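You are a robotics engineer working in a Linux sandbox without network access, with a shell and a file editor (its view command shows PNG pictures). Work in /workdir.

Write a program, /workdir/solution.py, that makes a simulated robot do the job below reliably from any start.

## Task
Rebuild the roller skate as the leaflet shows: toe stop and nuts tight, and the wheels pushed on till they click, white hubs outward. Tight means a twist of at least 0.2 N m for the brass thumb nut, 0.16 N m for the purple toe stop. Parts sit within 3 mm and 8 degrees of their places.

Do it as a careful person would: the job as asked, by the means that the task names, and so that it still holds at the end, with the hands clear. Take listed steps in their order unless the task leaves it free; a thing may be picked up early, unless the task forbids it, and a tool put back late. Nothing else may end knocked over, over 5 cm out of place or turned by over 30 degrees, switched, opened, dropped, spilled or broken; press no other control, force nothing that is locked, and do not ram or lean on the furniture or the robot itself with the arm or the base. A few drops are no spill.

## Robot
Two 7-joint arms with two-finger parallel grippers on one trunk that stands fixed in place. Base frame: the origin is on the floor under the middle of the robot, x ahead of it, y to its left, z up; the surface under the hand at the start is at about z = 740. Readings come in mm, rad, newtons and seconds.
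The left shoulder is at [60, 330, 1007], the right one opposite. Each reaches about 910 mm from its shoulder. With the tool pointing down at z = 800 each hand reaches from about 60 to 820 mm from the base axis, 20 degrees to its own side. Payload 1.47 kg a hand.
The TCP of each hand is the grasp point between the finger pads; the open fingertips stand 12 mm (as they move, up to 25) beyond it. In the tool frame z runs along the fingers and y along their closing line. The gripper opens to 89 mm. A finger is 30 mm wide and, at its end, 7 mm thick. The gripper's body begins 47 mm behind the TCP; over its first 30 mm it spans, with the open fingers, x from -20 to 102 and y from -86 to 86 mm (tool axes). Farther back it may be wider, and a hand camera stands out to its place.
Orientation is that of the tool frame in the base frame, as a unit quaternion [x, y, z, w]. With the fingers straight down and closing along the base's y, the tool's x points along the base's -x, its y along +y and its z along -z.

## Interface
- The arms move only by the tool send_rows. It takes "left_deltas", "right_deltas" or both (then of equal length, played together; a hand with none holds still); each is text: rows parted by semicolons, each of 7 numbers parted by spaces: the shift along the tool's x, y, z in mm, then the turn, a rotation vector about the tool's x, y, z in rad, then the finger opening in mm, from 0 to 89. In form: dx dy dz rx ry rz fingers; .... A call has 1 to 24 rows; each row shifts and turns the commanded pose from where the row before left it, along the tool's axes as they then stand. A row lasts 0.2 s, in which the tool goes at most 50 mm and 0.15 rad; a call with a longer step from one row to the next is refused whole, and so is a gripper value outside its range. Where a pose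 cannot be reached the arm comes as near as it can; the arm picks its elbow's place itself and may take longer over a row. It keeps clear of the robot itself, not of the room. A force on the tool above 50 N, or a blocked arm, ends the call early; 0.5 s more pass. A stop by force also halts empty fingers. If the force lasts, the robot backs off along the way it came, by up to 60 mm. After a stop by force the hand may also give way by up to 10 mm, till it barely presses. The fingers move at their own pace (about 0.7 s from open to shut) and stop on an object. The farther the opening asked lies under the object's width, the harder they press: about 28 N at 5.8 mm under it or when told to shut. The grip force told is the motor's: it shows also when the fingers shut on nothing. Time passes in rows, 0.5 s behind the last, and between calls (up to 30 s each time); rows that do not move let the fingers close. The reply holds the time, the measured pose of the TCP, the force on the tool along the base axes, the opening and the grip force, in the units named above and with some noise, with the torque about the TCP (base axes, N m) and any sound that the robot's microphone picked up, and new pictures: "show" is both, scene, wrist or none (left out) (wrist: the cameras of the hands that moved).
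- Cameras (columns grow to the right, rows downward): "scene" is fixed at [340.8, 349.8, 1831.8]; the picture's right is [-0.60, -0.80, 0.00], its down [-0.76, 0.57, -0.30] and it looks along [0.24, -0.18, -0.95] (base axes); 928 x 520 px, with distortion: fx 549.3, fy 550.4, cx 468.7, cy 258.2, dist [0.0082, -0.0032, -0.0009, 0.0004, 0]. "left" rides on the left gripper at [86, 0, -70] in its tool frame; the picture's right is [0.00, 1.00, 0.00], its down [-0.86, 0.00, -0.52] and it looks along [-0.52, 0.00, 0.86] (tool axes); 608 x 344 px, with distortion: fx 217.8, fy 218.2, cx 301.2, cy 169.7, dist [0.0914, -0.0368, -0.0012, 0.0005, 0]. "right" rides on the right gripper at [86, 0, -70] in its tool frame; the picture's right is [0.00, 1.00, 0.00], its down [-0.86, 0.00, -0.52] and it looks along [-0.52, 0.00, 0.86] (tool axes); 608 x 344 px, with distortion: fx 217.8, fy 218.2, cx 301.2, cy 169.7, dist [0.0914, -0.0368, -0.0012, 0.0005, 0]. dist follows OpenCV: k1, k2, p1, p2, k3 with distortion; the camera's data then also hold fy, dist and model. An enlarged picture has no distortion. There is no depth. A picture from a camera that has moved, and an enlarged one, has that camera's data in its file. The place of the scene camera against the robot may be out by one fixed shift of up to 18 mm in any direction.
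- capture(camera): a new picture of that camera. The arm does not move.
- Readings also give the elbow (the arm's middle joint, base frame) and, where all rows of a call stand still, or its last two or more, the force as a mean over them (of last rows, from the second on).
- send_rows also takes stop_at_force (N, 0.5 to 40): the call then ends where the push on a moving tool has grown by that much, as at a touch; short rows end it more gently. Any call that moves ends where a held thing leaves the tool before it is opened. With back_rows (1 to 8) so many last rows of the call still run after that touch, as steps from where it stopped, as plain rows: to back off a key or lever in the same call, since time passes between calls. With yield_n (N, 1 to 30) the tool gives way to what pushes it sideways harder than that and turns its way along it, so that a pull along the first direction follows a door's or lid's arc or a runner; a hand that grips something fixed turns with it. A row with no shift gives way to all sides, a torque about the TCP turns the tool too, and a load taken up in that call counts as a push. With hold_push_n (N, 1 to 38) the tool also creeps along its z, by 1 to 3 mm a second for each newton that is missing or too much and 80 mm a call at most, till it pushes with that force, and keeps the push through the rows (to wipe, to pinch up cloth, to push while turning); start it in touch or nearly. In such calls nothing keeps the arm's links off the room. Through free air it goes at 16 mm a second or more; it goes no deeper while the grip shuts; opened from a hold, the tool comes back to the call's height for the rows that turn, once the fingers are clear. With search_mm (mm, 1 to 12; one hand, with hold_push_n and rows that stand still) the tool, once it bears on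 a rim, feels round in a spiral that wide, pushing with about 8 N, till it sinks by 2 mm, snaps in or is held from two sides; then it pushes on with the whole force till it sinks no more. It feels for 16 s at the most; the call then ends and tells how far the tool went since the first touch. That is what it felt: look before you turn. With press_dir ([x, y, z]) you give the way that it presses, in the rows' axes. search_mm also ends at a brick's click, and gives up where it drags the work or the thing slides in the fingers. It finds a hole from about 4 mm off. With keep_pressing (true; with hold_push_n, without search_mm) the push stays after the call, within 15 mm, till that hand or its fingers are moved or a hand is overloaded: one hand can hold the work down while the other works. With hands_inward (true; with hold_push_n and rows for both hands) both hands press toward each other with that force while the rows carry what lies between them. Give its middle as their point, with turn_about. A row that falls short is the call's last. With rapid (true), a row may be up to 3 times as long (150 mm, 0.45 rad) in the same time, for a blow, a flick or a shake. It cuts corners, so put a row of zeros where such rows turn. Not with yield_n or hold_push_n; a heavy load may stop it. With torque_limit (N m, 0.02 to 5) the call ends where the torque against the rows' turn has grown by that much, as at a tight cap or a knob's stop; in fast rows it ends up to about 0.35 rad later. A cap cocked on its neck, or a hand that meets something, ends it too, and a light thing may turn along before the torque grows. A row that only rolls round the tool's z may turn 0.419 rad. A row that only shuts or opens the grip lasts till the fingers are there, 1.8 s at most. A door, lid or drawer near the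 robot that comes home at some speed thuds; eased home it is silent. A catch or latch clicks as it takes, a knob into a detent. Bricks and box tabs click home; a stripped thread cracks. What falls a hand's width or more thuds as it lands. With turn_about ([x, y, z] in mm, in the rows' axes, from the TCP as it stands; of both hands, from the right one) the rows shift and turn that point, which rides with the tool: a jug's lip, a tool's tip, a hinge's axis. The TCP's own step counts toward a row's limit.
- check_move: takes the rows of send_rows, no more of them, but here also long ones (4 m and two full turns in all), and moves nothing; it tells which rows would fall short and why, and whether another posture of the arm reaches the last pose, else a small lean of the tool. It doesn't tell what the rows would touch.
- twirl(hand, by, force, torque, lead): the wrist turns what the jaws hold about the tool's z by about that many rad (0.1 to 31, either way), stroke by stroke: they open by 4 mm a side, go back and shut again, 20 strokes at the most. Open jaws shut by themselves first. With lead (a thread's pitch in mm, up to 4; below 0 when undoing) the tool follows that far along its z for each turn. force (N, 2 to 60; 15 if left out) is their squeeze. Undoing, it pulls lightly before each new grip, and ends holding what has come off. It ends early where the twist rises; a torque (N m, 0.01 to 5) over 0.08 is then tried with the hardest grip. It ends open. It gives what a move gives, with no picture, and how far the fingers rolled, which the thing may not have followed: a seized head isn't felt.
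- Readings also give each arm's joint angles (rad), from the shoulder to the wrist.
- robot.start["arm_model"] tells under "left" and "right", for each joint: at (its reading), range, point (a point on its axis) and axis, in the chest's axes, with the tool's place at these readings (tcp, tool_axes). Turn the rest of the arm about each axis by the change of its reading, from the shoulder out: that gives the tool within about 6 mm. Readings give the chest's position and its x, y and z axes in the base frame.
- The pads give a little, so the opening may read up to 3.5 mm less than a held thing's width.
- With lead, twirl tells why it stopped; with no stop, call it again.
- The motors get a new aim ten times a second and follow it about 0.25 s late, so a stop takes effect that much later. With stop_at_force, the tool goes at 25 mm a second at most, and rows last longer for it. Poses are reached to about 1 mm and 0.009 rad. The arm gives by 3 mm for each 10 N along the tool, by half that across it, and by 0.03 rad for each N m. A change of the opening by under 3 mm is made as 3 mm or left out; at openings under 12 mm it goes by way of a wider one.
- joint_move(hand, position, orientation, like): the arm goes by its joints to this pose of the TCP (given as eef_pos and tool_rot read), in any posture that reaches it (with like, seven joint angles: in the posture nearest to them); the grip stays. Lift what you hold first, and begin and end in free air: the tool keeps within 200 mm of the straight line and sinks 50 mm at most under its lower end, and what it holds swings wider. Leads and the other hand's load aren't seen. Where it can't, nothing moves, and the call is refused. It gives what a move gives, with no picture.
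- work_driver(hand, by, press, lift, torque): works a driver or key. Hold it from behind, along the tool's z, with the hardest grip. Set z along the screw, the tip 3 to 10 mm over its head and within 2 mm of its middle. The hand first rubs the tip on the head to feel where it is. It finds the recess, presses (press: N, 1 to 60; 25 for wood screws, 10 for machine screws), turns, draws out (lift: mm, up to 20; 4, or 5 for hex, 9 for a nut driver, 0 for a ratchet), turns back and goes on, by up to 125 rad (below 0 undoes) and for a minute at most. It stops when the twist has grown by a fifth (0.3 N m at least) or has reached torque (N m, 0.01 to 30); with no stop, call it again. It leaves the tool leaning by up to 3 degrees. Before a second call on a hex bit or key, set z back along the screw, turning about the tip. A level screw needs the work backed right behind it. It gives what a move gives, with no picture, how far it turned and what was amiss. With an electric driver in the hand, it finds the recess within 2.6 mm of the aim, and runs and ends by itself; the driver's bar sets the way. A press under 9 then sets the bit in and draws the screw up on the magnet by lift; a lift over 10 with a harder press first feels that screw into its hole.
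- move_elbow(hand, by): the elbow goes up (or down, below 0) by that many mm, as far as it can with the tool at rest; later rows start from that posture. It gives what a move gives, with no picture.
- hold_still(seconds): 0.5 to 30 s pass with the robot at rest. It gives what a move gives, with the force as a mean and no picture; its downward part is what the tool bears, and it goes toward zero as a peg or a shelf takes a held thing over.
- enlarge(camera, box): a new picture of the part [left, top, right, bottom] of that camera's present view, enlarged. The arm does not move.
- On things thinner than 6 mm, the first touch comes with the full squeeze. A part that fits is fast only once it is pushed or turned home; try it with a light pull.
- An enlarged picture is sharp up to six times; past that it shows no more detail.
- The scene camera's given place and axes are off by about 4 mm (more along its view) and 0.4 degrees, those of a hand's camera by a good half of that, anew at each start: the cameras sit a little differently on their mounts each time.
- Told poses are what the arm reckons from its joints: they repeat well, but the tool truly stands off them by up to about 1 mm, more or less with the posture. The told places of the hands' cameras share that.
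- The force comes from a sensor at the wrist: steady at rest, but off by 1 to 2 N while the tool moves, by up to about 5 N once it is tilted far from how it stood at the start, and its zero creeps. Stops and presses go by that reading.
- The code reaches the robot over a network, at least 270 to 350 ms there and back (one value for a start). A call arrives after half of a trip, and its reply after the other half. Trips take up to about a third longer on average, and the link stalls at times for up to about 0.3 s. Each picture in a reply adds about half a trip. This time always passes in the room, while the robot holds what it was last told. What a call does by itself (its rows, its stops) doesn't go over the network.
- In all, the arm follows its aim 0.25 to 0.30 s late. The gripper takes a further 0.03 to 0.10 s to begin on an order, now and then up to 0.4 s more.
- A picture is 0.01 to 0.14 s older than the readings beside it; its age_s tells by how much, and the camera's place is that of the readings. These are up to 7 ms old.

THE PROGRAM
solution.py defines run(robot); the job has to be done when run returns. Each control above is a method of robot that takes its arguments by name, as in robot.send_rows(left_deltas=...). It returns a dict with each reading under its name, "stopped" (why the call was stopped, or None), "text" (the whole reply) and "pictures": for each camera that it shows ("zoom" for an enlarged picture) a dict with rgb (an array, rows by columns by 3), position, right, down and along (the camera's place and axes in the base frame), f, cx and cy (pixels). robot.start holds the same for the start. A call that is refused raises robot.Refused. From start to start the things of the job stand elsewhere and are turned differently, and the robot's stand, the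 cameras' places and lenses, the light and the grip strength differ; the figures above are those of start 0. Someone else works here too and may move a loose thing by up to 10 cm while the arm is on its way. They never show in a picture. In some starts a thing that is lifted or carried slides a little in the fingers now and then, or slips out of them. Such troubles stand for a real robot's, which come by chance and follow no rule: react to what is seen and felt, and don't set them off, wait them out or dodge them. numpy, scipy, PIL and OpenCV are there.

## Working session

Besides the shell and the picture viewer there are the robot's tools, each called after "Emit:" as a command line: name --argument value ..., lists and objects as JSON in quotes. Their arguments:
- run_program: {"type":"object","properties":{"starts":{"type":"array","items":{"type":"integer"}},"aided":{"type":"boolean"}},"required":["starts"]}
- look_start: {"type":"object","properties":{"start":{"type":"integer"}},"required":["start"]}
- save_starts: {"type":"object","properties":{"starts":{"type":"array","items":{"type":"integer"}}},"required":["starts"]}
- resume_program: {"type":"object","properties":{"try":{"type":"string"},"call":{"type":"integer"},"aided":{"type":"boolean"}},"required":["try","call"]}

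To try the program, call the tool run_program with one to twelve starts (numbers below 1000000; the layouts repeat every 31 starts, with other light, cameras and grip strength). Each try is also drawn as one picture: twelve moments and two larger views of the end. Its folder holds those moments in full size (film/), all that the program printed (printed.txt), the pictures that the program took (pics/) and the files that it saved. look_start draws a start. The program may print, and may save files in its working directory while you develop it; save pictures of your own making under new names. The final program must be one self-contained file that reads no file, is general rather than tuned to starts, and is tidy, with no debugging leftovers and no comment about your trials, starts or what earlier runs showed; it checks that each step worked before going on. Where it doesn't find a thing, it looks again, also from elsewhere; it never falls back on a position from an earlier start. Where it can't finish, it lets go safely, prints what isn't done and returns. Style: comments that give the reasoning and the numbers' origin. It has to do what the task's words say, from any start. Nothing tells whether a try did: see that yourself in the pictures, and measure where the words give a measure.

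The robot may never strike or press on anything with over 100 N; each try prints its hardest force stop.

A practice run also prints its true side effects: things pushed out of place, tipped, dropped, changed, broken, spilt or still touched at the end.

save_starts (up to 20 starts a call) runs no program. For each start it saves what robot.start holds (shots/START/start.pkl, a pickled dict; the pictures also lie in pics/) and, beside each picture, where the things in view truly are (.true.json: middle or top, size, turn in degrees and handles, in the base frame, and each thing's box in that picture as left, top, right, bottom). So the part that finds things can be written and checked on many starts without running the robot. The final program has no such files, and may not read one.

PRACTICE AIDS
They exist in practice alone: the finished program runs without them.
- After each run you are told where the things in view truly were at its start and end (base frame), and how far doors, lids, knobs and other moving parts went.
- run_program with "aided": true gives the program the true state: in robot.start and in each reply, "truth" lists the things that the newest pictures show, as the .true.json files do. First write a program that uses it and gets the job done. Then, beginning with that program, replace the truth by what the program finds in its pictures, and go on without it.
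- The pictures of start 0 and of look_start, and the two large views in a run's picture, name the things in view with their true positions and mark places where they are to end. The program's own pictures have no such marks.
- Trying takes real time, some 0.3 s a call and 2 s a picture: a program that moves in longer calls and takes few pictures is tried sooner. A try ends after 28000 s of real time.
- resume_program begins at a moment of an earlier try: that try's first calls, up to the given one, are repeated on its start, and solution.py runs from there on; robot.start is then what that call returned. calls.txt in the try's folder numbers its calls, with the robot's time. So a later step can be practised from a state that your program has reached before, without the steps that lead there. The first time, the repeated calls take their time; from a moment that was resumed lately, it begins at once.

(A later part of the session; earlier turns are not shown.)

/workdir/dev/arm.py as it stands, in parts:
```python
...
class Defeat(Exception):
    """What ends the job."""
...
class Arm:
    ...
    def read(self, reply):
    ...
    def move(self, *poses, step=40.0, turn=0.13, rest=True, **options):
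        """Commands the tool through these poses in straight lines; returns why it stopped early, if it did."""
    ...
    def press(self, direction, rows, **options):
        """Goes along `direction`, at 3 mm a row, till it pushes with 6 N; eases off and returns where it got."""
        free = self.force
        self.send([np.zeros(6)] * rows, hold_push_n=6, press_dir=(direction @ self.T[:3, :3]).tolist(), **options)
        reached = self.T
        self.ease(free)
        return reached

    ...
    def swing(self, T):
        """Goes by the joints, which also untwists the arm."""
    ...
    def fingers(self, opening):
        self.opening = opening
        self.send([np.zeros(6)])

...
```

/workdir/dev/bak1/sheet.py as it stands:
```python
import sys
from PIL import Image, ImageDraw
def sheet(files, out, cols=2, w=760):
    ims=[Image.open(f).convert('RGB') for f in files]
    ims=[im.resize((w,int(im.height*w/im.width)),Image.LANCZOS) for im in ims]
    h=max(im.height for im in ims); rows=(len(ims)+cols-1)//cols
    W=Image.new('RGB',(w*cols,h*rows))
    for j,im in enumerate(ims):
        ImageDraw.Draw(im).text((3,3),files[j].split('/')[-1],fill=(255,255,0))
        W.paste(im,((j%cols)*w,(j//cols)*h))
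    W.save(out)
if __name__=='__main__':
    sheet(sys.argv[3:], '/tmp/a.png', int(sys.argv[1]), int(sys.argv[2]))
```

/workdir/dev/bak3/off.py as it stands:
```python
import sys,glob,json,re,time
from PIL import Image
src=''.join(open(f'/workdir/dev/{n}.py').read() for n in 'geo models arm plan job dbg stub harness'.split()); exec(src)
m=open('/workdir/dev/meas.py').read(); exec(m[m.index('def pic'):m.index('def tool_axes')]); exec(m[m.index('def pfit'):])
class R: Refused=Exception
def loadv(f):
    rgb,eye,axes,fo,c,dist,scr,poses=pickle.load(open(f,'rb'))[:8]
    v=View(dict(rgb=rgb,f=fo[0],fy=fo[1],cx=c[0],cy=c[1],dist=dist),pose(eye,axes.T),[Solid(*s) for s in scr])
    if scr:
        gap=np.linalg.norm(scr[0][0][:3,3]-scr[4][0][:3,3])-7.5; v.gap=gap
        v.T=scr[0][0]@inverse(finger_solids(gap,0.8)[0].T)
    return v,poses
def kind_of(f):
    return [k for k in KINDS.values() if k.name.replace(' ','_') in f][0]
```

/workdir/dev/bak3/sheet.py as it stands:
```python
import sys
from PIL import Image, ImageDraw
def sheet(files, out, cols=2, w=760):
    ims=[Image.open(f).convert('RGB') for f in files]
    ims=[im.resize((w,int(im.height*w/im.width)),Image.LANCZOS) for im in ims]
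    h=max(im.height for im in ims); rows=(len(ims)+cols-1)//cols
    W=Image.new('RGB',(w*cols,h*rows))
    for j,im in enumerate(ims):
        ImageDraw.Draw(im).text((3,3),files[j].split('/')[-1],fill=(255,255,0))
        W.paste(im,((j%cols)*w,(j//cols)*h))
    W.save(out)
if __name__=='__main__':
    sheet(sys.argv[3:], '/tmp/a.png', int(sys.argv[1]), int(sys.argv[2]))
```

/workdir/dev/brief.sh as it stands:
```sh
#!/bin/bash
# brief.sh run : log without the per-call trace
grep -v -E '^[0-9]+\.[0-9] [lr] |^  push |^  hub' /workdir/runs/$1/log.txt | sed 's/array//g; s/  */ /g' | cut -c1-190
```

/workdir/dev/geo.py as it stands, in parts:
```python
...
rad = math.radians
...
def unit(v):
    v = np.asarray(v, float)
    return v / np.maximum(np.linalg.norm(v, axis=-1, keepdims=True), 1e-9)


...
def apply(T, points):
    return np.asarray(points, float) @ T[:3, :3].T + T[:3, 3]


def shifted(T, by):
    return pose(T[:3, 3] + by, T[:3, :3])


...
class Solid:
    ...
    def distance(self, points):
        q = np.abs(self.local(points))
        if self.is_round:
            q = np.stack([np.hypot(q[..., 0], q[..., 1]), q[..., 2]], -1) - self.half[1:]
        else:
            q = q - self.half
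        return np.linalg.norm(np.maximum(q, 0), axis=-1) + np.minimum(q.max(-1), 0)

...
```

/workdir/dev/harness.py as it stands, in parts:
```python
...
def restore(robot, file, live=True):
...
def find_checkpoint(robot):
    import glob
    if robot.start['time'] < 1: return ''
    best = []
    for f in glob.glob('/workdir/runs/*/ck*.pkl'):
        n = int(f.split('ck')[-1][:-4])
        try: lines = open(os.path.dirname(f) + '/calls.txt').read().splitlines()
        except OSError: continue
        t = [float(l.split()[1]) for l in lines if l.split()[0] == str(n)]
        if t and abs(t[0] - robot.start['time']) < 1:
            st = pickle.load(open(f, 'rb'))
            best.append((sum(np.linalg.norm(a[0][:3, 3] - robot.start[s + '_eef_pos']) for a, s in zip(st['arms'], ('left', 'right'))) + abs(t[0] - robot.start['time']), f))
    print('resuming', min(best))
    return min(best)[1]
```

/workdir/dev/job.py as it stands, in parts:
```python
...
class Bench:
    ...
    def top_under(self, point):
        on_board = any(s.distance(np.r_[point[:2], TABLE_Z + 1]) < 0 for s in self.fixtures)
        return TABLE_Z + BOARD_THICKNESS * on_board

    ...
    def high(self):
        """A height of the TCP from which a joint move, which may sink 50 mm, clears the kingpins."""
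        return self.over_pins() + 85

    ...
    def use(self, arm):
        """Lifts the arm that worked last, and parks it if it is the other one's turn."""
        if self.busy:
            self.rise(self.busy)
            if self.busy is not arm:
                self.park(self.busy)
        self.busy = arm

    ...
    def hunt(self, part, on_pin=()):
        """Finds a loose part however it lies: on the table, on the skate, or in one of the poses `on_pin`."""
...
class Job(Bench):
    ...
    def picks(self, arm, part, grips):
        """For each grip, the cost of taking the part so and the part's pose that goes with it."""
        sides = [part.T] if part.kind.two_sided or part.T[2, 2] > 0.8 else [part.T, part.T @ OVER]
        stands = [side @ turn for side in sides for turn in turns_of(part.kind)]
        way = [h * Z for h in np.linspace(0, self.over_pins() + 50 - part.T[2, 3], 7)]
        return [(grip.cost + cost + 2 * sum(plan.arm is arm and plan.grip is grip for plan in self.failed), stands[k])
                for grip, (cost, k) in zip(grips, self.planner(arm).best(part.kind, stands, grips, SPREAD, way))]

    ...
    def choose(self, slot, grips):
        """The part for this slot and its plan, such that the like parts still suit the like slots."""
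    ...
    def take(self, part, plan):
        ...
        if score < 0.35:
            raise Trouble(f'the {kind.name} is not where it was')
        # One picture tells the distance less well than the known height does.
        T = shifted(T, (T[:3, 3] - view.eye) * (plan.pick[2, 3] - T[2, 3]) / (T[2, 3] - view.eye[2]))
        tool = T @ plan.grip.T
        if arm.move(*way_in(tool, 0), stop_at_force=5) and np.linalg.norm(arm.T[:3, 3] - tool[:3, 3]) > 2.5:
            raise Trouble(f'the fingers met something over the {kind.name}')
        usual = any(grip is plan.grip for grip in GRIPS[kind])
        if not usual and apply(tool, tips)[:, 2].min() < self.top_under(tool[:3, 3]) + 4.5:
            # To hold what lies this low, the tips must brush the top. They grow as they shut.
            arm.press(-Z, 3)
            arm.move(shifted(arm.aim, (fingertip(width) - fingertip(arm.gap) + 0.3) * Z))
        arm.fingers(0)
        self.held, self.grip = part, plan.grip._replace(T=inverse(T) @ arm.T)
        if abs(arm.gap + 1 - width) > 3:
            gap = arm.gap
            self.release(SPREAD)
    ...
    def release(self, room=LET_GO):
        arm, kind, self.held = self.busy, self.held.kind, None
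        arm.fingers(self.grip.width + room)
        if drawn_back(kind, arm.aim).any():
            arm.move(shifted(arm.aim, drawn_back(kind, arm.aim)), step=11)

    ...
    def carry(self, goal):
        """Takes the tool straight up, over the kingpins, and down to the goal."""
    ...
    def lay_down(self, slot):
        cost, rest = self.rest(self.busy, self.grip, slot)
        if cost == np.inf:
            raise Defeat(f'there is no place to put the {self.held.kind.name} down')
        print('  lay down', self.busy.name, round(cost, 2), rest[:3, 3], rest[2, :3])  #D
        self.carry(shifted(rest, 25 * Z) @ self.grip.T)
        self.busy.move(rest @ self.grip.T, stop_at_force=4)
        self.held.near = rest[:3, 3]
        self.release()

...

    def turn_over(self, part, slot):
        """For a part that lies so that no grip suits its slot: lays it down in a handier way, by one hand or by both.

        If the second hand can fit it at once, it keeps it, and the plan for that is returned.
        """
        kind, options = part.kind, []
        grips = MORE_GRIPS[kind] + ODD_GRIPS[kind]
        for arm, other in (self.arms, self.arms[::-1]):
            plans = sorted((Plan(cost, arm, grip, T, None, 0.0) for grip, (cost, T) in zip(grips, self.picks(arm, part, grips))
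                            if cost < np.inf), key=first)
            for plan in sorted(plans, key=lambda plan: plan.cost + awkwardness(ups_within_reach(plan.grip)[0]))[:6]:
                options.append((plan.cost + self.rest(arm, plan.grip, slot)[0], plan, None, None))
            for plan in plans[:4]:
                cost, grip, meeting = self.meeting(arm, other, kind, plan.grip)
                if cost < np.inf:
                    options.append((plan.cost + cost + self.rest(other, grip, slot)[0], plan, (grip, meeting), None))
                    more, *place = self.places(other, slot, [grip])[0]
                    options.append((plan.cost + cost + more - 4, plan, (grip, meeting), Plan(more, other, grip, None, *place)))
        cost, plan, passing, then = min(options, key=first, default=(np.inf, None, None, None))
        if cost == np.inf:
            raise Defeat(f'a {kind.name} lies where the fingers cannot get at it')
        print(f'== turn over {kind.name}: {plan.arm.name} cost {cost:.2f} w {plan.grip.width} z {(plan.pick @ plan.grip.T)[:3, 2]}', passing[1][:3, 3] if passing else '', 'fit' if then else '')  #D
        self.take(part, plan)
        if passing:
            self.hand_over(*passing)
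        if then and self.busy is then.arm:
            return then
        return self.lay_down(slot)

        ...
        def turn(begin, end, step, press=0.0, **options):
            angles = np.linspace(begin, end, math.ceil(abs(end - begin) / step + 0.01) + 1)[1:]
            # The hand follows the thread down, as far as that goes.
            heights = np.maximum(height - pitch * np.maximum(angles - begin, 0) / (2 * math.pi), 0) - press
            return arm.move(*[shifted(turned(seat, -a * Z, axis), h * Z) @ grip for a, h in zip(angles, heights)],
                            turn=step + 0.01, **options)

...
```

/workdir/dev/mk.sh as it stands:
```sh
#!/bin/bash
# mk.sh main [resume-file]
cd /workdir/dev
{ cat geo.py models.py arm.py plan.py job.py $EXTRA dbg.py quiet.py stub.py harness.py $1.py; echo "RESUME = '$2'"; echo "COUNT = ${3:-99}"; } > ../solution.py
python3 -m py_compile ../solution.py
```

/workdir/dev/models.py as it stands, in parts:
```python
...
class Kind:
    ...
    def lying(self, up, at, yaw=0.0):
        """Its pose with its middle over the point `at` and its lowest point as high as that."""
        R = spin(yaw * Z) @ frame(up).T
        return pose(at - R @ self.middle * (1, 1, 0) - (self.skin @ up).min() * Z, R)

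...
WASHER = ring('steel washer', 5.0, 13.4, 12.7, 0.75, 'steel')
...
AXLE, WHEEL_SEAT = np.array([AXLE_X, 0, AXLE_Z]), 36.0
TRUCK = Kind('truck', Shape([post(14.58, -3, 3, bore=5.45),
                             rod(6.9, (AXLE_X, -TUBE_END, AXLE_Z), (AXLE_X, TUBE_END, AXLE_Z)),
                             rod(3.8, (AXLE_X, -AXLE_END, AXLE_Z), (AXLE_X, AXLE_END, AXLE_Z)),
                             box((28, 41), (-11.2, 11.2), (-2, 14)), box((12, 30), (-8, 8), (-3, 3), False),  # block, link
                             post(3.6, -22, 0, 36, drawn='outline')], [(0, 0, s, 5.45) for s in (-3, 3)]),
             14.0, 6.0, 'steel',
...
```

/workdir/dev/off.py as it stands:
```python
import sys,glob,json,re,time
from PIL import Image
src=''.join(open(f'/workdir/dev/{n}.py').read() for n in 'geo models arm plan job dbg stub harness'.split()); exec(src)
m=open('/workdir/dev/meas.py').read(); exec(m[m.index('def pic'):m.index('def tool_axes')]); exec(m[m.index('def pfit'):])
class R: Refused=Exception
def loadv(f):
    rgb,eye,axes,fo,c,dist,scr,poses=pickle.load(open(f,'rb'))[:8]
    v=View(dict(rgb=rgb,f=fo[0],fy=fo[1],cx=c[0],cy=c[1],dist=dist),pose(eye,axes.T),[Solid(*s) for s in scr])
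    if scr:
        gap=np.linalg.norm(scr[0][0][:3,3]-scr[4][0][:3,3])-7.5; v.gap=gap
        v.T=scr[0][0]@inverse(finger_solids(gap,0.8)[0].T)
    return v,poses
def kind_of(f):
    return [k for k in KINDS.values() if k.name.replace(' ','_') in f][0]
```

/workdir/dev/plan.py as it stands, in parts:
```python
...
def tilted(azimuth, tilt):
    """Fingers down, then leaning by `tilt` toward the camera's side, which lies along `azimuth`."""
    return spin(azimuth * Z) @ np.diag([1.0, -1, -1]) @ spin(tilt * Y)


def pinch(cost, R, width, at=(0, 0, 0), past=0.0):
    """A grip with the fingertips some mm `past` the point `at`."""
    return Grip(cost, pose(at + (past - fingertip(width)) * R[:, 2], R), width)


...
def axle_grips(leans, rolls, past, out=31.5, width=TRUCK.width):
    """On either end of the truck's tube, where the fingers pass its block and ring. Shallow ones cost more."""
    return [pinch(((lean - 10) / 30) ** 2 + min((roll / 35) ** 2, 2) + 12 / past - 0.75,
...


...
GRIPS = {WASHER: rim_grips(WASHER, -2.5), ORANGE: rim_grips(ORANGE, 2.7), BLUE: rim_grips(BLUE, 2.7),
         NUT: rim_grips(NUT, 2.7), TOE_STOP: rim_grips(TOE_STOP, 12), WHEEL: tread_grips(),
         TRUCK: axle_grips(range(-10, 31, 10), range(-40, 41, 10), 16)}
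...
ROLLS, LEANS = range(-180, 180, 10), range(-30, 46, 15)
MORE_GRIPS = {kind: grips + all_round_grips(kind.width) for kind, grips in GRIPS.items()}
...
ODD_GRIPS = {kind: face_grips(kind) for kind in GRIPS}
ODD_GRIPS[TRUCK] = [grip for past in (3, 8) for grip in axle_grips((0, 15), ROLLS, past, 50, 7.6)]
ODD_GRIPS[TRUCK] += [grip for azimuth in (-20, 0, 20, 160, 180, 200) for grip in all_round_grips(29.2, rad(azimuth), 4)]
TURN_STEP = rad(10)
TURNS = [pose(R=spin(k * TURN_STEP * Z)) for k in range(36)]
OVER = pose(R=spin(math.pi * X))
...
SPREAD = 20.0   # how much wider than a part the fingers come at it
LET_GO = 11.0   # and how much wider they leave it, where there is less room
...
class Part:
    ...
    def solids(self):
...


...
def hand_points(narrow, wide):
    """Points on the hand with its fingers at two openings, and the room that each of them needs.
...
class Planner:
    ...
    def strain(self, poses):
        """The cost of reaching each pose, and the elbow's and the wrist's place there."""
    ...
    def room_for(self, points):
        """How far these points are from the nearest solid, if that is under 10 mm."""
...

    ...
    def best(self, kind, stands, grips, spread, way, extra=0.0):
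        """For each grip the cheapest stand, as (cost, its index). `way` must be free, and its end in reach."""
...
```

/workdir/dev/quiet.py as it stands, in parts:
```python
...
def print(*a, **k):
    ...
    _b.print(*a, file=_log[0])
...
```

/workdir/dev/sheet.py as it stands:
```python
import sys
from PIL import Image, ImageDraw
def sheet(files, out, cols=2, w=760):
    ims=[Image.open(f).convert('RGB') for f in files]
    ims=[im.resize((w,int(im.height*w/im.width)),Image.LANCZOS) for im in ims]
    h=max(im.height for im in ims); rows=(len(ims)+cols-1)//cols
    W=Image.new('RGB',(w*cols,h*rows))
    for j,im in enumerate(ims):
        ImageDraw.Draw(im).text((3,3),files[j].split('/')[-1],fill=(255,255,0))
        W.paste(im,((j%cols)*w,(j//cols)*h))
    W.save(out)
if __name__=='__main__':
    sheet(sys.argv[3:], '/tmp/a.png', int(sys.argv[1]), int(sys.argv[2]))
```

View /tmp/a.png

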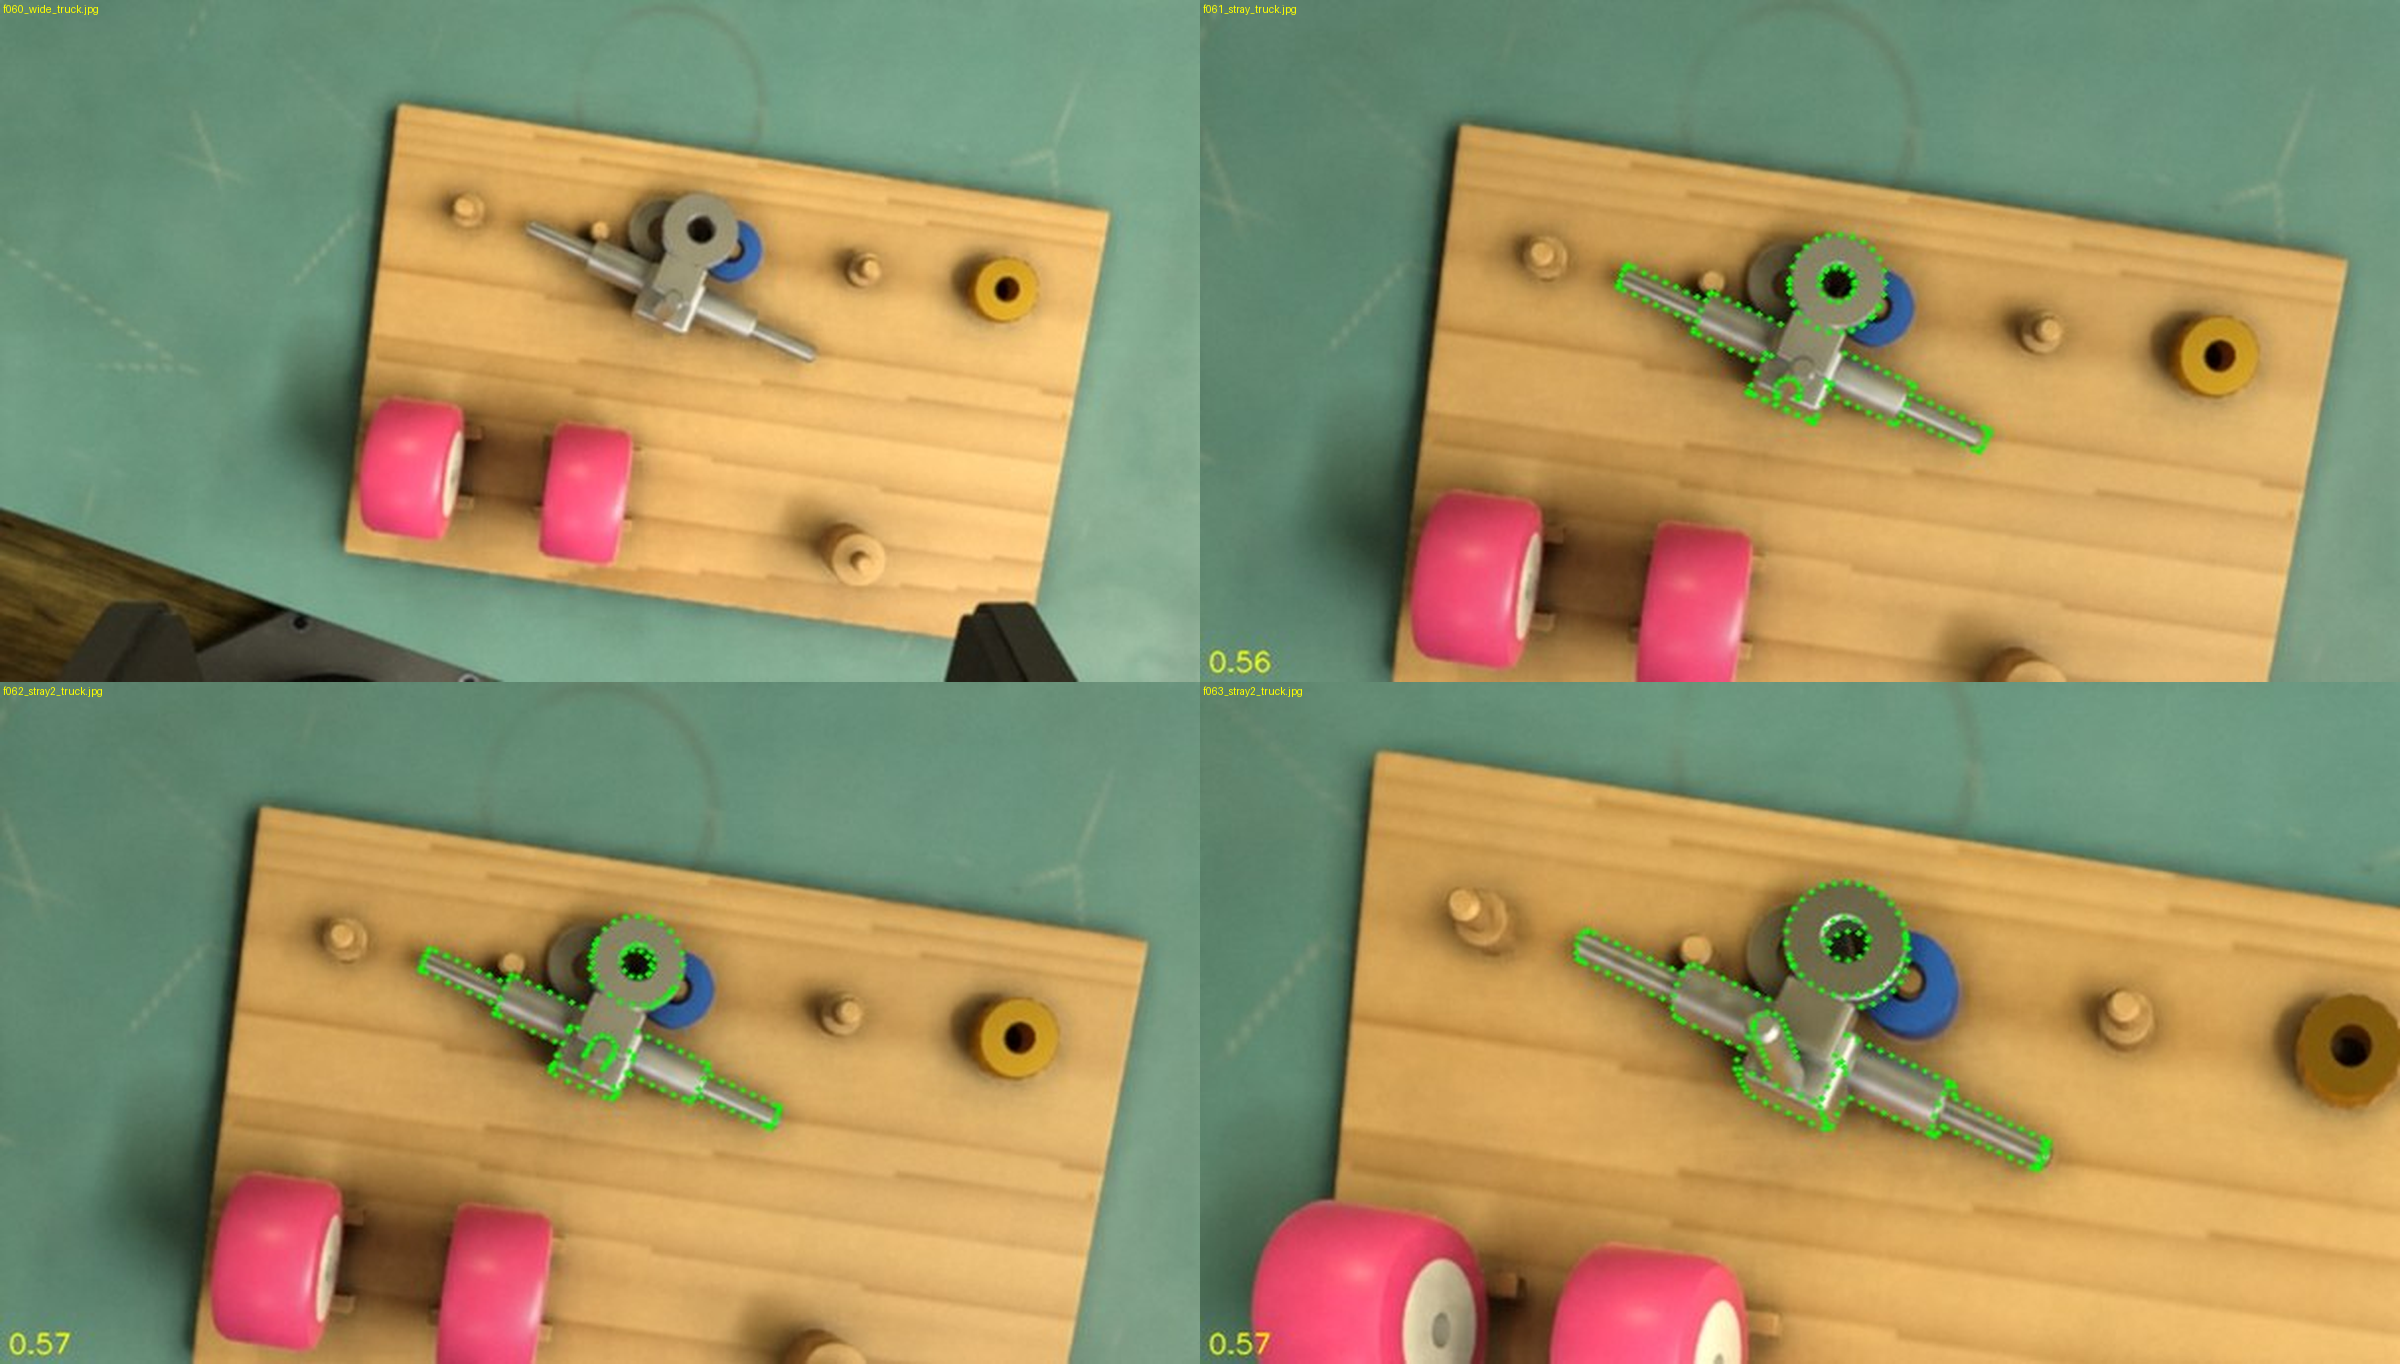

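```bash
cd /workdir/dev; python3 - <<'EOF'
s=open('plan.py').read()
s=s.replace('''ODD_GRIPS[TRUCK] = [grip for past in (3, 8) for grip in axle_grips((0, 15), ROLLS, past, 50, 7.6)]
''','''ODD_GRIPS[TRUCK] = [grip for past in (3, 8) for grip in axle_grips((0, 15), ROLLS, past, 50, 7.6)]
ODD_GRIPS[TRUCK] += axle_grips([0], range(-180, 180, 5), 1.5)
''')
s=s.replace('''TURN_STEP = rad(10)
''','''FINGERTIPS = [pinch(tilt / 30, R, 0.0, 15 * R[:, 0]) for tilt in (5, 20, 35) for R in [tilted(0, rad(tilt))]]
TURN_STEP = rad(10)
''')
open('plan.py','w').write(s)
s=open('job.py').read()
s=s.replace('''self.top_under(tool[:3, 3]) + 4.5:''','''self.top_under(tool[:3, 3]) + 6:''')
s=s.replace('''        if cost == np.inf:
            raise Defeat(f'a {kind.name} lies where the fingers cannot get at it')
        print(f'== turn''','''        if cost == np.inf:
            return self.drag(part, grips)
        print(f'== turn''')
s=s.replace('''    def turn_over(self, part, slot):''','''    def drag(self, part, grips):
        """For a part that none of the grips can get at: the shut fingers bear on it and draw it to where one can."""
        kind, T, options = part.kind, part.T, []
        body = apply(T, kind.skin)
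        top = body[body[:, 2] > body[:, 2].max() - 1.5].mean(0)
        stands = [shifted(turn, top + 3 * Z) for turn in TURNS]
        for way in (35 * turn[:3, 0] for turn in TURNS[::3]):
            part.T = shifted(T, way)
            then = min(30, *(cost for arm in self.arms for cost, _ in self.picks(arm, part, grips)))
            part.T = None
            for arm in self.arms:
                planner = self.planner(arm)
                blocked = sum(planner.room_for(body + 3 * Z + share * way) < 0.5 for share in (0.3, 0.6, 1))
                found = planner.best(WASHER, stands, FINGERTIPS, 6, [way, way / 2, 0 * way, 50 * Z, 120 * Z])
                options += [(then + 20 * blocked + cost + grip.cost, arm, stands[k] @ grip.T, way)
                            for grip, (cost, k) in zip(FINGERTIPS, found)]
        cost, arm, tool, way = min(options, key=first)
        if cost == np.inf:
            raise Defeat(f'a {kind.name} lies where the fingers cannot get at it')
        print('== turn: drag', kind.name, arm.name, round(cost, 1), top, way, tool[:3, 2])  #D
        self.use(arm)
        arm.fingers(0)
        arm.swing(shifted(tool, max(self.high() - tool[2, 3], 0) * Z))
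        arm.move(shifted(tool, 6 * Z))
        arm.press(-Z, 7)
        arm.move(shifted(arm.aim, way), step=3, hold_push_n=4, press_dir=(-arm.T[2, :3]).tolist())
        arm.aim, part.near = arm.T, top + way

    def turn_over(self, part, slot):''')
open('job.py','w').write(s)
EOF
cat > e17.py <<'EOF'

def run(robot):
    """resume; drop the part on its side/anyhow, then force drags"""
    ck = find_checkpoint(robot)
    job = restore(robot, ck)
    slot = [s for s in job.slots if not s.part][0]
    part, plan = job.choose(slot, GRIPS[slot.kind])
    job.take(part, plan)
    arm = job.busy
    board = job.boards[0 if arm.name == 'left' else 1]
    for up in UPS:
        rests = [slot.kind.lying(unit(up), apply(board, (-48, 0, 6)), yaw) for yaw in np.radians(np.arange(0, 360, 15))]
        cost, k = job.planner(arm).best(slot.kind, rests, [job.grip], LET_GO, [0 * Z, 100 * Z])[0]
        if cost < np.inf: break
    print('NOTE', up, cost)
    job.carry(rests[k] @ job.grip.T); job.release(); part.near = rests[k][:3, 3]
    for _ in range(2):
        job.hunt(part); print('NOTE at', part.T[:3, 3], part.T[2, :3])
        job.drag(part, MORE_GRIPS[slot.kind] + ODD_GRIPS[slot.kind])
    job.hunt(part); print('NOTE at', part.T[:3, 3], part.T[2, :3])
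    job.use(None)
UPS = [(-1, 0, 0), (-1, 0, 0.2), (-1, 0, 0.4), (0, 0, 1)]
EOF
cat > t41.py <<'EOF'
exec(open('/workdir/dev/off.py').read())
job=restore(R(),'/workdir/runs/034_start17/ck300.pkl',live=False)
class Stop(Exception): pass
def take(*a): raise Stop
job.take=take; job.use=take
v,poses=loadv('/workdir/runs/034_start17/v063_stray2_truck.pkl')
part=[p for p in job.parts if p.kind is TRUCK and not p.slot][0]; part.T=poses[0]
slot=[s for s in job.slots if not s.part][0]
t0=time.time()
try: job.turn_over(part,slot)
except Stop: pass
print(time.time()-t0); t0=time.time()
try: job.drag(part,MORE_GRIPS[TRUCK]+ODD_GRIPS[TRUCK])
except Stop: pass
print(time.time()-t0)
EOF
python3 t41.py; ./mk.sh e17 ""
```

```text
== turn: drag truck right 44.9 [ 640.35 -149.85  791.79] [-30.31 -17.5    0.  ] [ 0.06  0.07 -1.  ]
7.821681022644043Traceback (most recent call last):
  File "/workdir/dev/t41.py", line 13, in <module>
    try: job.drag(part,MORE_GRIPS[TRUCK]+ODD_GRIPS[TRUCK])
         ~~~~~~~~^^^^^^^^^^^^^^^^^^^^^^^^^^^^^^^^^^^^^^^^^
  File "<string>", line 1482, in drag
  File "<string>", line 49, in apply
TypeError: 'NoneType' object is not subscriptable
```

```bash
cd /workdir/dev; cat > t42.py <<'EOF'
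exec(open('/workdir/dev/off.py').read())
job=restore(R(),'/workdir/runs/034_start17/ck300.pkl',live=False)
v,poses=loadv('/workdir/runs/034_start17/v063_stray2_truck.pkl')
part=[p for p in job.parts if p.kind is TRUCK and not p.slot][0]; part.T=T=poses[0]
print(T, apply(T,AXLE),job.boards[1][:3,3])
grips=MORE_GRIPS[TRUCK]+ODD_GRIPS[TRUCK]
arm=job.arms[1]
P=job.picks(arm,part,grips); print([(i,round(c,1),grips[i].width) for i,(c,_) in enumerate(P) if c<np.inf])
S=job.solids(); out=[]
for i,g in enumerate(grips):
    G=T@g.T
    if G[2,2]>-0.8: continue
    loc,need=hand_points(g.width+6,g.width+SPREAD); pts=apply(G,loc)
    r=[(s.distance(pts)/need).min() for s in S]; k=int(np.argmin(r)); out.append((r[k],i,g.width,G[:3,2],S[k].T[:3,3],S[k].half,job.planner(arm).strain(G[None])[0][0]))
for o in sorted(out,key=lambda o:-o[0])[:12]: print(o)
EOF
python3 t42.py | sed 's/array//g; s/np.float64//g'
```

```text
[[  -0.98    0.07   -0.18  671.58]
 [   0.07    1.      0.03 -151.86]
 [   0.19    0.01   -0.98  763.51]
 [   0.      0.      0.      1.  ]] [ 645.85 -149.84  756.16] [ 669.53 -167.36  751.05]
[]
((0.5861900722198667), 971, 7.6, ([-0.01,  0.01, -1.  ]), ([ 645.85, -149.84,  756.16]), ([ 6.9,  6.9, 35.5]), (0.1465899138336815))
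((-1.567700657758078), 1008, 7.6, ([-0.18,  0.03, -0.98]), ([ 658.71, -113.44,  757.05]), ([4., 4., 6.]), (0.5010440072159652))
((-1.6488511958173584), 36, 14.0, ([-0.18,  0.03, -0.98]), ([ 665.57, -133.34,  759.09]), ([12.7, 12.7,  2.5]), (0.39500206141509187))
((-1.671624918523102), 1042, 7.6, ([ 0.16, -0.  , -0.99]), ([ 658.71, -113.44,  757.05]), ([4., 4., 6.]), (0.21680648286989967))
((-1.735579566345907), 1043, 7.6, ([-0.01,  0.01, -1.  ]), ([ 658.71, -113.44,  757.05]), ([4., 4., 6.]), (0.2153563535845145))
((-1.980800978496858), 1079, 7.6, ([-0.03, -0.25, -0.97]), ([ 658.71, -113.44,  757.05]), ([4., 4., 6.]), (0.3989619511885764))
((-2.089525678636187), 1363, 14.0, ([ 0.25, -0.01, -0.97]), ([ 665.57, -133.34,  759.09]), ([12.7, 12.7,  2.5]), (0.2732901032055242))
((-2.091218302281911), 1364, 14.0, ([ 0.16, -0.  , -0.99]), ([ 665.57, -133.34,  759.09]), ([12.7, 12.7,  2.5]), (0.21216651309897744))
((-2.0912835722994116), 970, 7.6, ([ 0.16, -0.  , -0.99]), ([ 616.83, -183.04,  746.05]), ([ 93.25, 148.  ,   5.  ]), (0.20084754804670787))
((-2.100279419373509), 70, 14.0, ([ 0.16, -0.  , -0.99]), ([ 665.57, -133.34,  759.09]), ([12.7, 12.7,  2.5]), (0.21306833951740567))
((-2.145678353822232), 1442, 29.2, ([ 0.13, -0.12, -0.98]), ([ 665.57, -133.34,  759.09]), ([12.7, 12.7,  2.5]), (0.1801994888507896))
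((-2.145678353822232), 1582, 29.2, ([ 0.13, -0.12, -0.98]), ([ 665.57, -133.34,  759.09]), ([12.7, 12.7,  2.5]), (0.25615613901215784))
```

```bash
cd /workdir/dev; python3 - <<'EOF'
s=open('plan.py').read()
old=s[s.index("ODD_GRIPS[TRUCK] = ["):s.index("ODD_GRIPS[TRUCK] += [grip for azimuth")]
new='''ODD_GRIPS[TRUCK] = axle_grips((0, 15), ROLLS, 8, 52.5, 7.6)  # on the bare axle; on it or the tube as they lie flat; on the ring
ODD_GRIPS[TRUCK] += [grip for end in ((52.5, 7.6), ()) for grip in axle_grips([0], range(-180, 180, 5), 2, *end)]
'''
s=s.replace(old,new)
open('plan.py','w').write(s)
s=open('t41.py').read()
s=s.replace("print(time.time()-t0); t0=time.time()","print(time.time()-t0); t0=time.time(); part.T=poses[0]")
open('t41.py','w').write(s)
EOF
python3 t41.py;  ./mk.sh e17 ""
```

```text
== turn over truck: right cost 17.24 w 7.6 z [-0.01  0.01 -1.  ] [ 660.15  -49.12 1047.18] 
2.15396785736084
== turn: drag truck right 44.9 [ 640.35 -149.85  791.79] [-30.31 -17.5    0.  ] [ 0.06  0.07 -1.  ]
7.125841379165649
```

Emit:
resume_program --try "033_start16" --call 151

```text
start 16: the program ran to its end; ended at 456 s after 48 calls; force stops 0; side effects: none; picture: runs/035_start16/film.png
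truly, at the start (base frame, mm): steel washer middle [722.0, 309.0, 760.0], turned -94.0 degrees; orange cushion middle [726.0, 364.0, 756.0], turned -94.0 degrees; blue cushion middle [729.0, 419.0, 755.0], turned -94.0 degrees; steel washer middle [732.0, 474.0, 760.0], turned -94.0 degrees; skate truck middle [629.0, 493.0, 773.0], turned -4.0 degrees; steel washer middle [739.0, -78.0, 760.0], turned -73.0 degrees; orange cushion middle [755.0, -130.0, 756.0], turned -73.0 degrees; blue cushion middle [772.0, -183.0, 755.0], turned -73.0 degrees; steel washer middle [788.0, -235.0, 760.0], turned -73.0 degrees; skate truck middle [693.0, -279.0, 773.0], turned 17.0 degrees; pink wheel middle [617.0, 312.0, 780.0], turned -71.0 degrees; pink wheel middle [622.0, 380.0, 780.0], turned -71.0 degrees; brass thumb nut middle [736.0, 531.0, 755.0], turned -94.0 degrees; pink wheel middle [638.0, -106.0, 780.0], turned -95.0 degrees; pink wheel middle [658.0, -171.0, 780.0], turned -95.0 degrees; brass thumb nut middle [806.0, -291.0, 755.0], turned -73.0 degrees
truly, at the end (base frame, mm): steel washer middle [759.0, 110.0, 913.0], turned -147.0 degrees; orange cushion middle [697.0, 481.0, 756.0], turned -96.0 degrees; blue cushion middle [729.0, 418.0, 755.0], turned -94.0 degrees; steel washer middle [732.0, 472.0, 760.0], turned -94.0 degrees; skate truck middle [629.0, 492.0, 773.0], turned -4.0 degrees; steel washer middle [675.0, 111.0, 913.0], turned -21.0 degrees; orange cushion middle [755.0, -130.0, 756.0], turned -73.0 degrees; blue cushion middle [772.0, -183.0, 755.0], turned -73.0 degrees; steel washer middle [788.0, -235.0, 760.0], turned -73.0 degrees; skate truck middle [693.0, -279.0, 773.0], turned 17.0 degrees; pink wheel middle [616.0, 311.0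, 780.0], turned -4.0 degrees; pink wheel middle [621.0, 379.0, 780.0], turned 176.0 degrees; brass thumb nut middle [736.0, 530.0, 755.0], turned -94.0 degrees; pink wheel middle [638.0, -106.0, 780.0], turned -98.0 degrees; pink wheel middle [658.0, -171.0, 780.0], turned -76.0 degrees; brass thumb nut middle [806.0, -291.0, 755.0], turned -73.0 degrees
NOTE (0, 0, 1) 1.4000200035198826
NOTE at [681.08 414.42 756.02] [0. 0. 1.]
== turn: drag orange cushion left 2.3 [681.07 414.42 761.55] [17.5  30.31  0.  ] [ 0.06  0.07 -1.  ]
NOTE at [699.17 444.41 756.01] [0. 0. 1.]
== turn: drag orange cushion left 2.5 [699.17 444.4  761.54] [ 0. 35.  0.] [ 0.04  0.08 -1.  ]
NOTE at [697.74 477.53 756.01] [0. 0. 1.]
```

Emit:
resume_program --try "033_start16" --call 186

```text
start 16: the program crashed; ended at 440 s after 0 calls; force stops 0; side effects: none; picture: runs/036_start16/film.png
truly, at the start (base frame, mm): steel washer middle [722.0, 309.0, 760.0], turned -94.0 degrees; orange cushion middle [726.0, 364.0, 756.0], turned -94.0 degrees; blue cushion middle [729.0, 419.0, 755.0], turned -94.0 degrees; steel washer middle [732.0, 474.0, 760.0], turned -94.0 degrees; skate truck middle [629.0, 493.0, 773.0], turned -4.0 degrees; steel washer middle [739.0, -78.0, 760.0], turned -73.0 degrees; orange cushion middle [755.0, -130.0, 756.0], turned -73.0 degrees; blue cushion middle [772.0, -183.0, 755.0], turned -73.0 degrees; steel washer middle [788.0, -235.0, 760.0], turned -73.0 degrees; skate truck middle [693.0, -279.0, 773.0], turned 17.0 degrees; pink wheel middle [617.0, 312.0, 780.0], turned -71.0 degrees; pink wheel middle [622.0, 380.0, 780.0], turned -71.0 degrees; brass thumb nut middle [736.0, 531.0, 755.0], turned -94.0 degrees; pink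 wheel middle [638.0, -106.0, 780.0], turned -95.0 degrees; pink wheel middle [658.0, -171.0, 780.0], turned -95.0 degrees; brass thumb nut middle [806.0, -291.0, 755.0], turned -73.0 degrees
truly, at the end (base frame, mm): steel washer middle [759.0, 110.0, 913.0], turned -147.0 degrees; orange cushion middle [759.0, 110.0, 921.0], turned -56.0 degrees; blue cushion middle [729.0, 418.0, 755.0], turned -94.0 degrees; steel washer middle [732.0, 473.0, 760.0], turned -94.0 degrees; skate truck middle [629.0, 493.0, 773.0], turned -4.0 degrees; steel washer middle [676.0, 110.0, 913.0], turned -22.0 degrees; orange cushion middle [677.0, 109.0, 921.0], turned -9.0 degrees; blue cushion middle [772.0, -183.0, 755.0], turned -73.0 degrees; steel washer middle [788.0, -235.0, 760.0], turned -73.0 degrees; skate truck middle [693.0, -279.0, 773.0], turned 17.0 degrees; pink wheel middle [617.0, 312.0, 780.0], turned 177.0 degrees; pink wheel middle [621.0, 380.0, 780.0], turned 176.0 degrees; brass thumb nut middle [736.0, 531.0, 755.0], turned -94.0 degrees; pink wheel middle [638.0, -106.0, 780.0], turned -92.0 degrees; pink wheel middle [658.0, -171.0, 780.0], turned -54.0 degrees; brass thumb nut middle [806.0, -291.0, 755.0], turned -73.0 degrees
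Traceback (most recent call last):
  File "solution.py", line 1890, in run
    ck = find_checkpoint(robot)
  File "solution.py", line 1885, in find_checkpoint
    print('resuming', min(best))
                      ~~~^^^^^^
ValueError: min() iterable argument is empty
```

```bash
cd /workdir/dev; grep -E "^(185|186|187) " /workdir/runs/033_start16/calls.txt; sed -i "s/abs(t\[0\] - robot.start\['time'\]) < 1:/abs(t[0] - robot.start['time']) < 8:/" harness.py; ./mk.sh e17 ""; grep -E "drag<|<drag" /workdir/runs/035_start16/log.txt | cut -c1-150 | head -12
```

```text
185 432.3 s send_rows
186 432.8 s enlarge
187 436.0 s send_rows
388.7 l fingers<drag p[ 489.7  382.7 1043.9] F[ 0.2 -0.4  0. ] M[0.05 0.01 0.03] g0.0 q-0.1 -0.5 0.0 2.4 -0.0 0.7 0.0
391.4 l swing<drag p[ 689.5  424.2 1044. ] F[ 0.4 -0.2  0. ] M[0.02 0.05 0.  ] g0.0 q-0.1 0.6 0.0 1.1 -0.1 1.4 0.8
394.1 l move<drag p[689.  424.4 795.5] F[ 0.2 -0.1  0.2] M[0.   0.03 0.01] g0.0 q-0.1 0.7 -0.0 1.6 -0.1 0.8 0.8
396.4 l press<drag p[690.  424.3 787. ] F[-1.1  0.1  6.1] M[-0.06  0.11 -0.02] g0.0 q-0.1 0.7 -0.0 1.6 -0.1 0.8 0.8
403.0 l move<drag p[707.7 454.1 787.2] F[-0.2 -1.2  3.8] M[-0.06  0.07  0.01] g0.0 q-0.2 0.8 -0.0 1.4 -0.1 0.9 0.7
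427.8 l fingers<drag p[ 505.3  437.5 1043.8] F[ 0.5 -0.4 -0.1] M[0.06 0.03 0.03] g0.0 q-0.2 -0.4 -0.0 2.4 0.0 0.7 -0.1
430.6 l swing<drag p[ 705.4  455.  1044.5] F[ 0.6 -0.2  0.1] M[0.02 0.09 0.01] g0.0 q-0.1 0.7 -0.1 0.9 -0.0 1.5 0.9
433.3 l move<drag p[705.6 455.1 795.6] F[ 0.5 -0.1  0. ] M[0.01 0.07 0.01] g0.0 q-0.1 0.8 -0.1 1.4 -0.0 0.9 0.9
435.6 l press<drag p[706.8 455.2 787. ] F[-0.4 -0.9  6.4] M[-0.1   0.12 -0.01] g0.0 q-0.1 0.8 -0.1 1.4 -0.0 0.9 0.9
441.3 l move<drag p[705.4 488.2 787.1] F[ 0.3 -1.3  4.3] M[-0.1   0.07  0.  ] g0.0 q-0.2 0.8 -0.1 1.4 -0.0 0.9 0.8
```

Emit:
resume_program --try "033_start16" --call 186

```text
start 16: the program ran to its end; ended at 570 s after 50 calls; force stops 0; side effects: none; picture: runs/037_start16/film.png
truly, at the start (base frame, mm): steel washer middle [722.0, 309.0, 760.0], turned -94.0 degrees; orange cushion middle [726.0, 364.0, 756.0], turned -94.0 degrees; blue cushion middle [729.0, 419.0, 755.0], turned -94.0 degrees; steel washer middle [732.0, 474.0, 760.0], turned -94.0 degrees; skate truck middle [629.0, 493.0, 773.0], turned -4.0 degrees; steel washer middle [739.0, -78.0, 760.0], turned -73.0 degrees; orange cushion middle [755.0, -130.0, 756.0], turned -73.0 degrees; blue cushion middle [772.0, -183.0, 755.0], turned -73.0 degrees; steel washer middle [788.0, -235.0, 760.0], turned -73.0 degrees; skate truck middle [693.0, -279.0, 773.0], turned 17.0 degrees; pink wheel middle [617.0, 312.0, 780.0], turned -71.0 degrees; pink wheel middle [622.0, 380.0, 780.0], turned -71.0 degrees; brass thumb nut middle [736.0, 531.0, 755.0], turned -94.0 degrees; pink wheel middle [638.0, -106.0, 780.0], turned -95.0 degrees; pink wheel middle [658.0, -171.0, 780.0], turned -95.0 degrees; brass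 thumb nut middle [806.0, -291.0, 755.0], turned -73.0 degrees
truly, at the end (base frame, mm): steel washer middle [759.0, 110.0, 913.0], turned -147.0 degrees; orange cushion middle [759.0, 110.0, 921.0], turned -56.0 degrees; blue cushion middle [731.0, 419.0, 755.0], turned -91.0 degrees; steel washer middle [733.0, 473.0, 760.0], turned -94.0 degrees; skate truck middle [682.0, 403.0, 778.0], turned 86.0 degrees; steel washer middle [676.0, 110.0, 913.0], turned -22.0 degrees; orange cushion middle [677.0, 109.0, 921.0], turned -9.0 degrees; blue cushion middle [772.0, -183.0, 755.0], turned -73.0 degrees; steel washer middle [788.0, -235.0, 760.0], turned -73.0 degrees; skate truck middle [693.0, -279.0, 773.0], turned 17.0 degrees; pink wheel middle [617.0, 312.0, 780.0], turned -4.0 degrees; pink wheel middle [622.0, 380.0, 780.0], turned -163.0 degrees; brass thumb nut middle [736.0, 531.0, 755.0], turned -94.0 degrees; pink wheel middle [638.0, -106.0, 780.0], turned -92.0 degrees; pink wheel middle [658.0, -171.0, 780.0], turned -54.0 degrees; brass thumb nut middle [806.0, -291.0, 755.0], turned -73.0 degrees
NOTE (-1, 0, 0.4) 3.3048731919645777
NOTE at [680.26 404.8  791.4 ] [-1.   -0.04  0.01]
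== turn: drag truck left 4.8 [679.72 404.72 805.69] [ 30.31 -17.5    0.  ] [ 0.06  0.07 -1.  ]
NOTE at [682.74 404.01 786.54] [-1.   -0.    0.01]
== turn: drag truck left 64.9 [682.72 403.92 800.84] [30.31 17.5   0.  ] [ 0.06  0.07 -1.  ]
NOTE at [683.32 403.83 791.03] [-1.  0.  0.]
```

```bash
cd /workdir/dev; ./brief.sh 037_start16 | tail -22; cd ../runs/037_start16; ls f*stray2*; python3 /workdir/dev/sheet.py 2 700 $(ls f*stray2*.jpg | head -4)
```

```text
resuming (np.float64(7.799146383880263), '/workdir/runs/033_start16/ck186.pkl')
 pick truck 0.68 (([614.4 , 492.43, 777.15]), ([-2.43, 1.67, -0.73]), ([-0. , -0. , -0.15]))
NOTE (-1, 0, 0.4) 3.3048731919645777
 wide truck [677.26 403.57 755. ] [[659.0, 411.0, 772.0], [808.0, 369.0, 762.0]]
 stray 0.66 [680.85 404.93 790.83] [-1. -0.03 0. ]
 two looks 0.56 [680.26 404.8 791.39] [-1. -0.04 0.01] air -0.0 leaning 0.56 [680.24 404.82 791.43] [-1. -0.04 0.01]
 room -0.7 True
NOTE at [680.26 404.8 791.4 ] [-1. -0.04 0.01]
== turn: drag truck left 4.8 [679.72 404.72 805.69] [ 30.31 -17.5 0. ] [ 0.06 0.07 -1. ]
 wide truck [710.03 387.22 755. ] [[657.0, 412.0, 772.0], [804.0, 369.0, 762.0], [816.0, 299.0, 762.0], [814.0, 440.0, 762.0]]
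 stray 0.72 [681.94 403.62 791.58] [-1. -0.01 0.01]
 two looks 0.64 [682.74 404.01 786.54] [-1. -0. 0.01] air -4.5 leaning 0.64 [682.81 404.02 786.53] [-1. 0. 0.01]
 room -5.0 True
NOTE at [682.74 404.01 786.54] [-1. -0. 0.01]
== turn: drag truck left 64.9 [682.72 403.92 800.84] [30.31 17.5 0. ] [ 0.06 0.07 -1. ]
 wide truck [713.03 421.42 755. ] [[657.0, 409.0, 772.0], [803.0, 367.0, 762.0], [812.0, 438.0, 762.0]]
 stray 0.66 [682.14 403.91 791.17] [-1. -0.01 0. ]
 two looks 0.63 [683.1 403.76 788.18] [-1. 0. 0.] air -2.9 leaning 0.63 [683.09 403.76 788.18] [-1. 0. 0.]
 room -1.2 True
NOTE at [683.32 403.83 791.03] [-1. 0. 0.]
f004_stray2_truck.jpg
f005_stray2_truck.jpg
f008_stray2_truck.jpg
f009_stray2_truck.jpg
f012_stray2_truck.jpg
f013_stray2_truck.jpg
```

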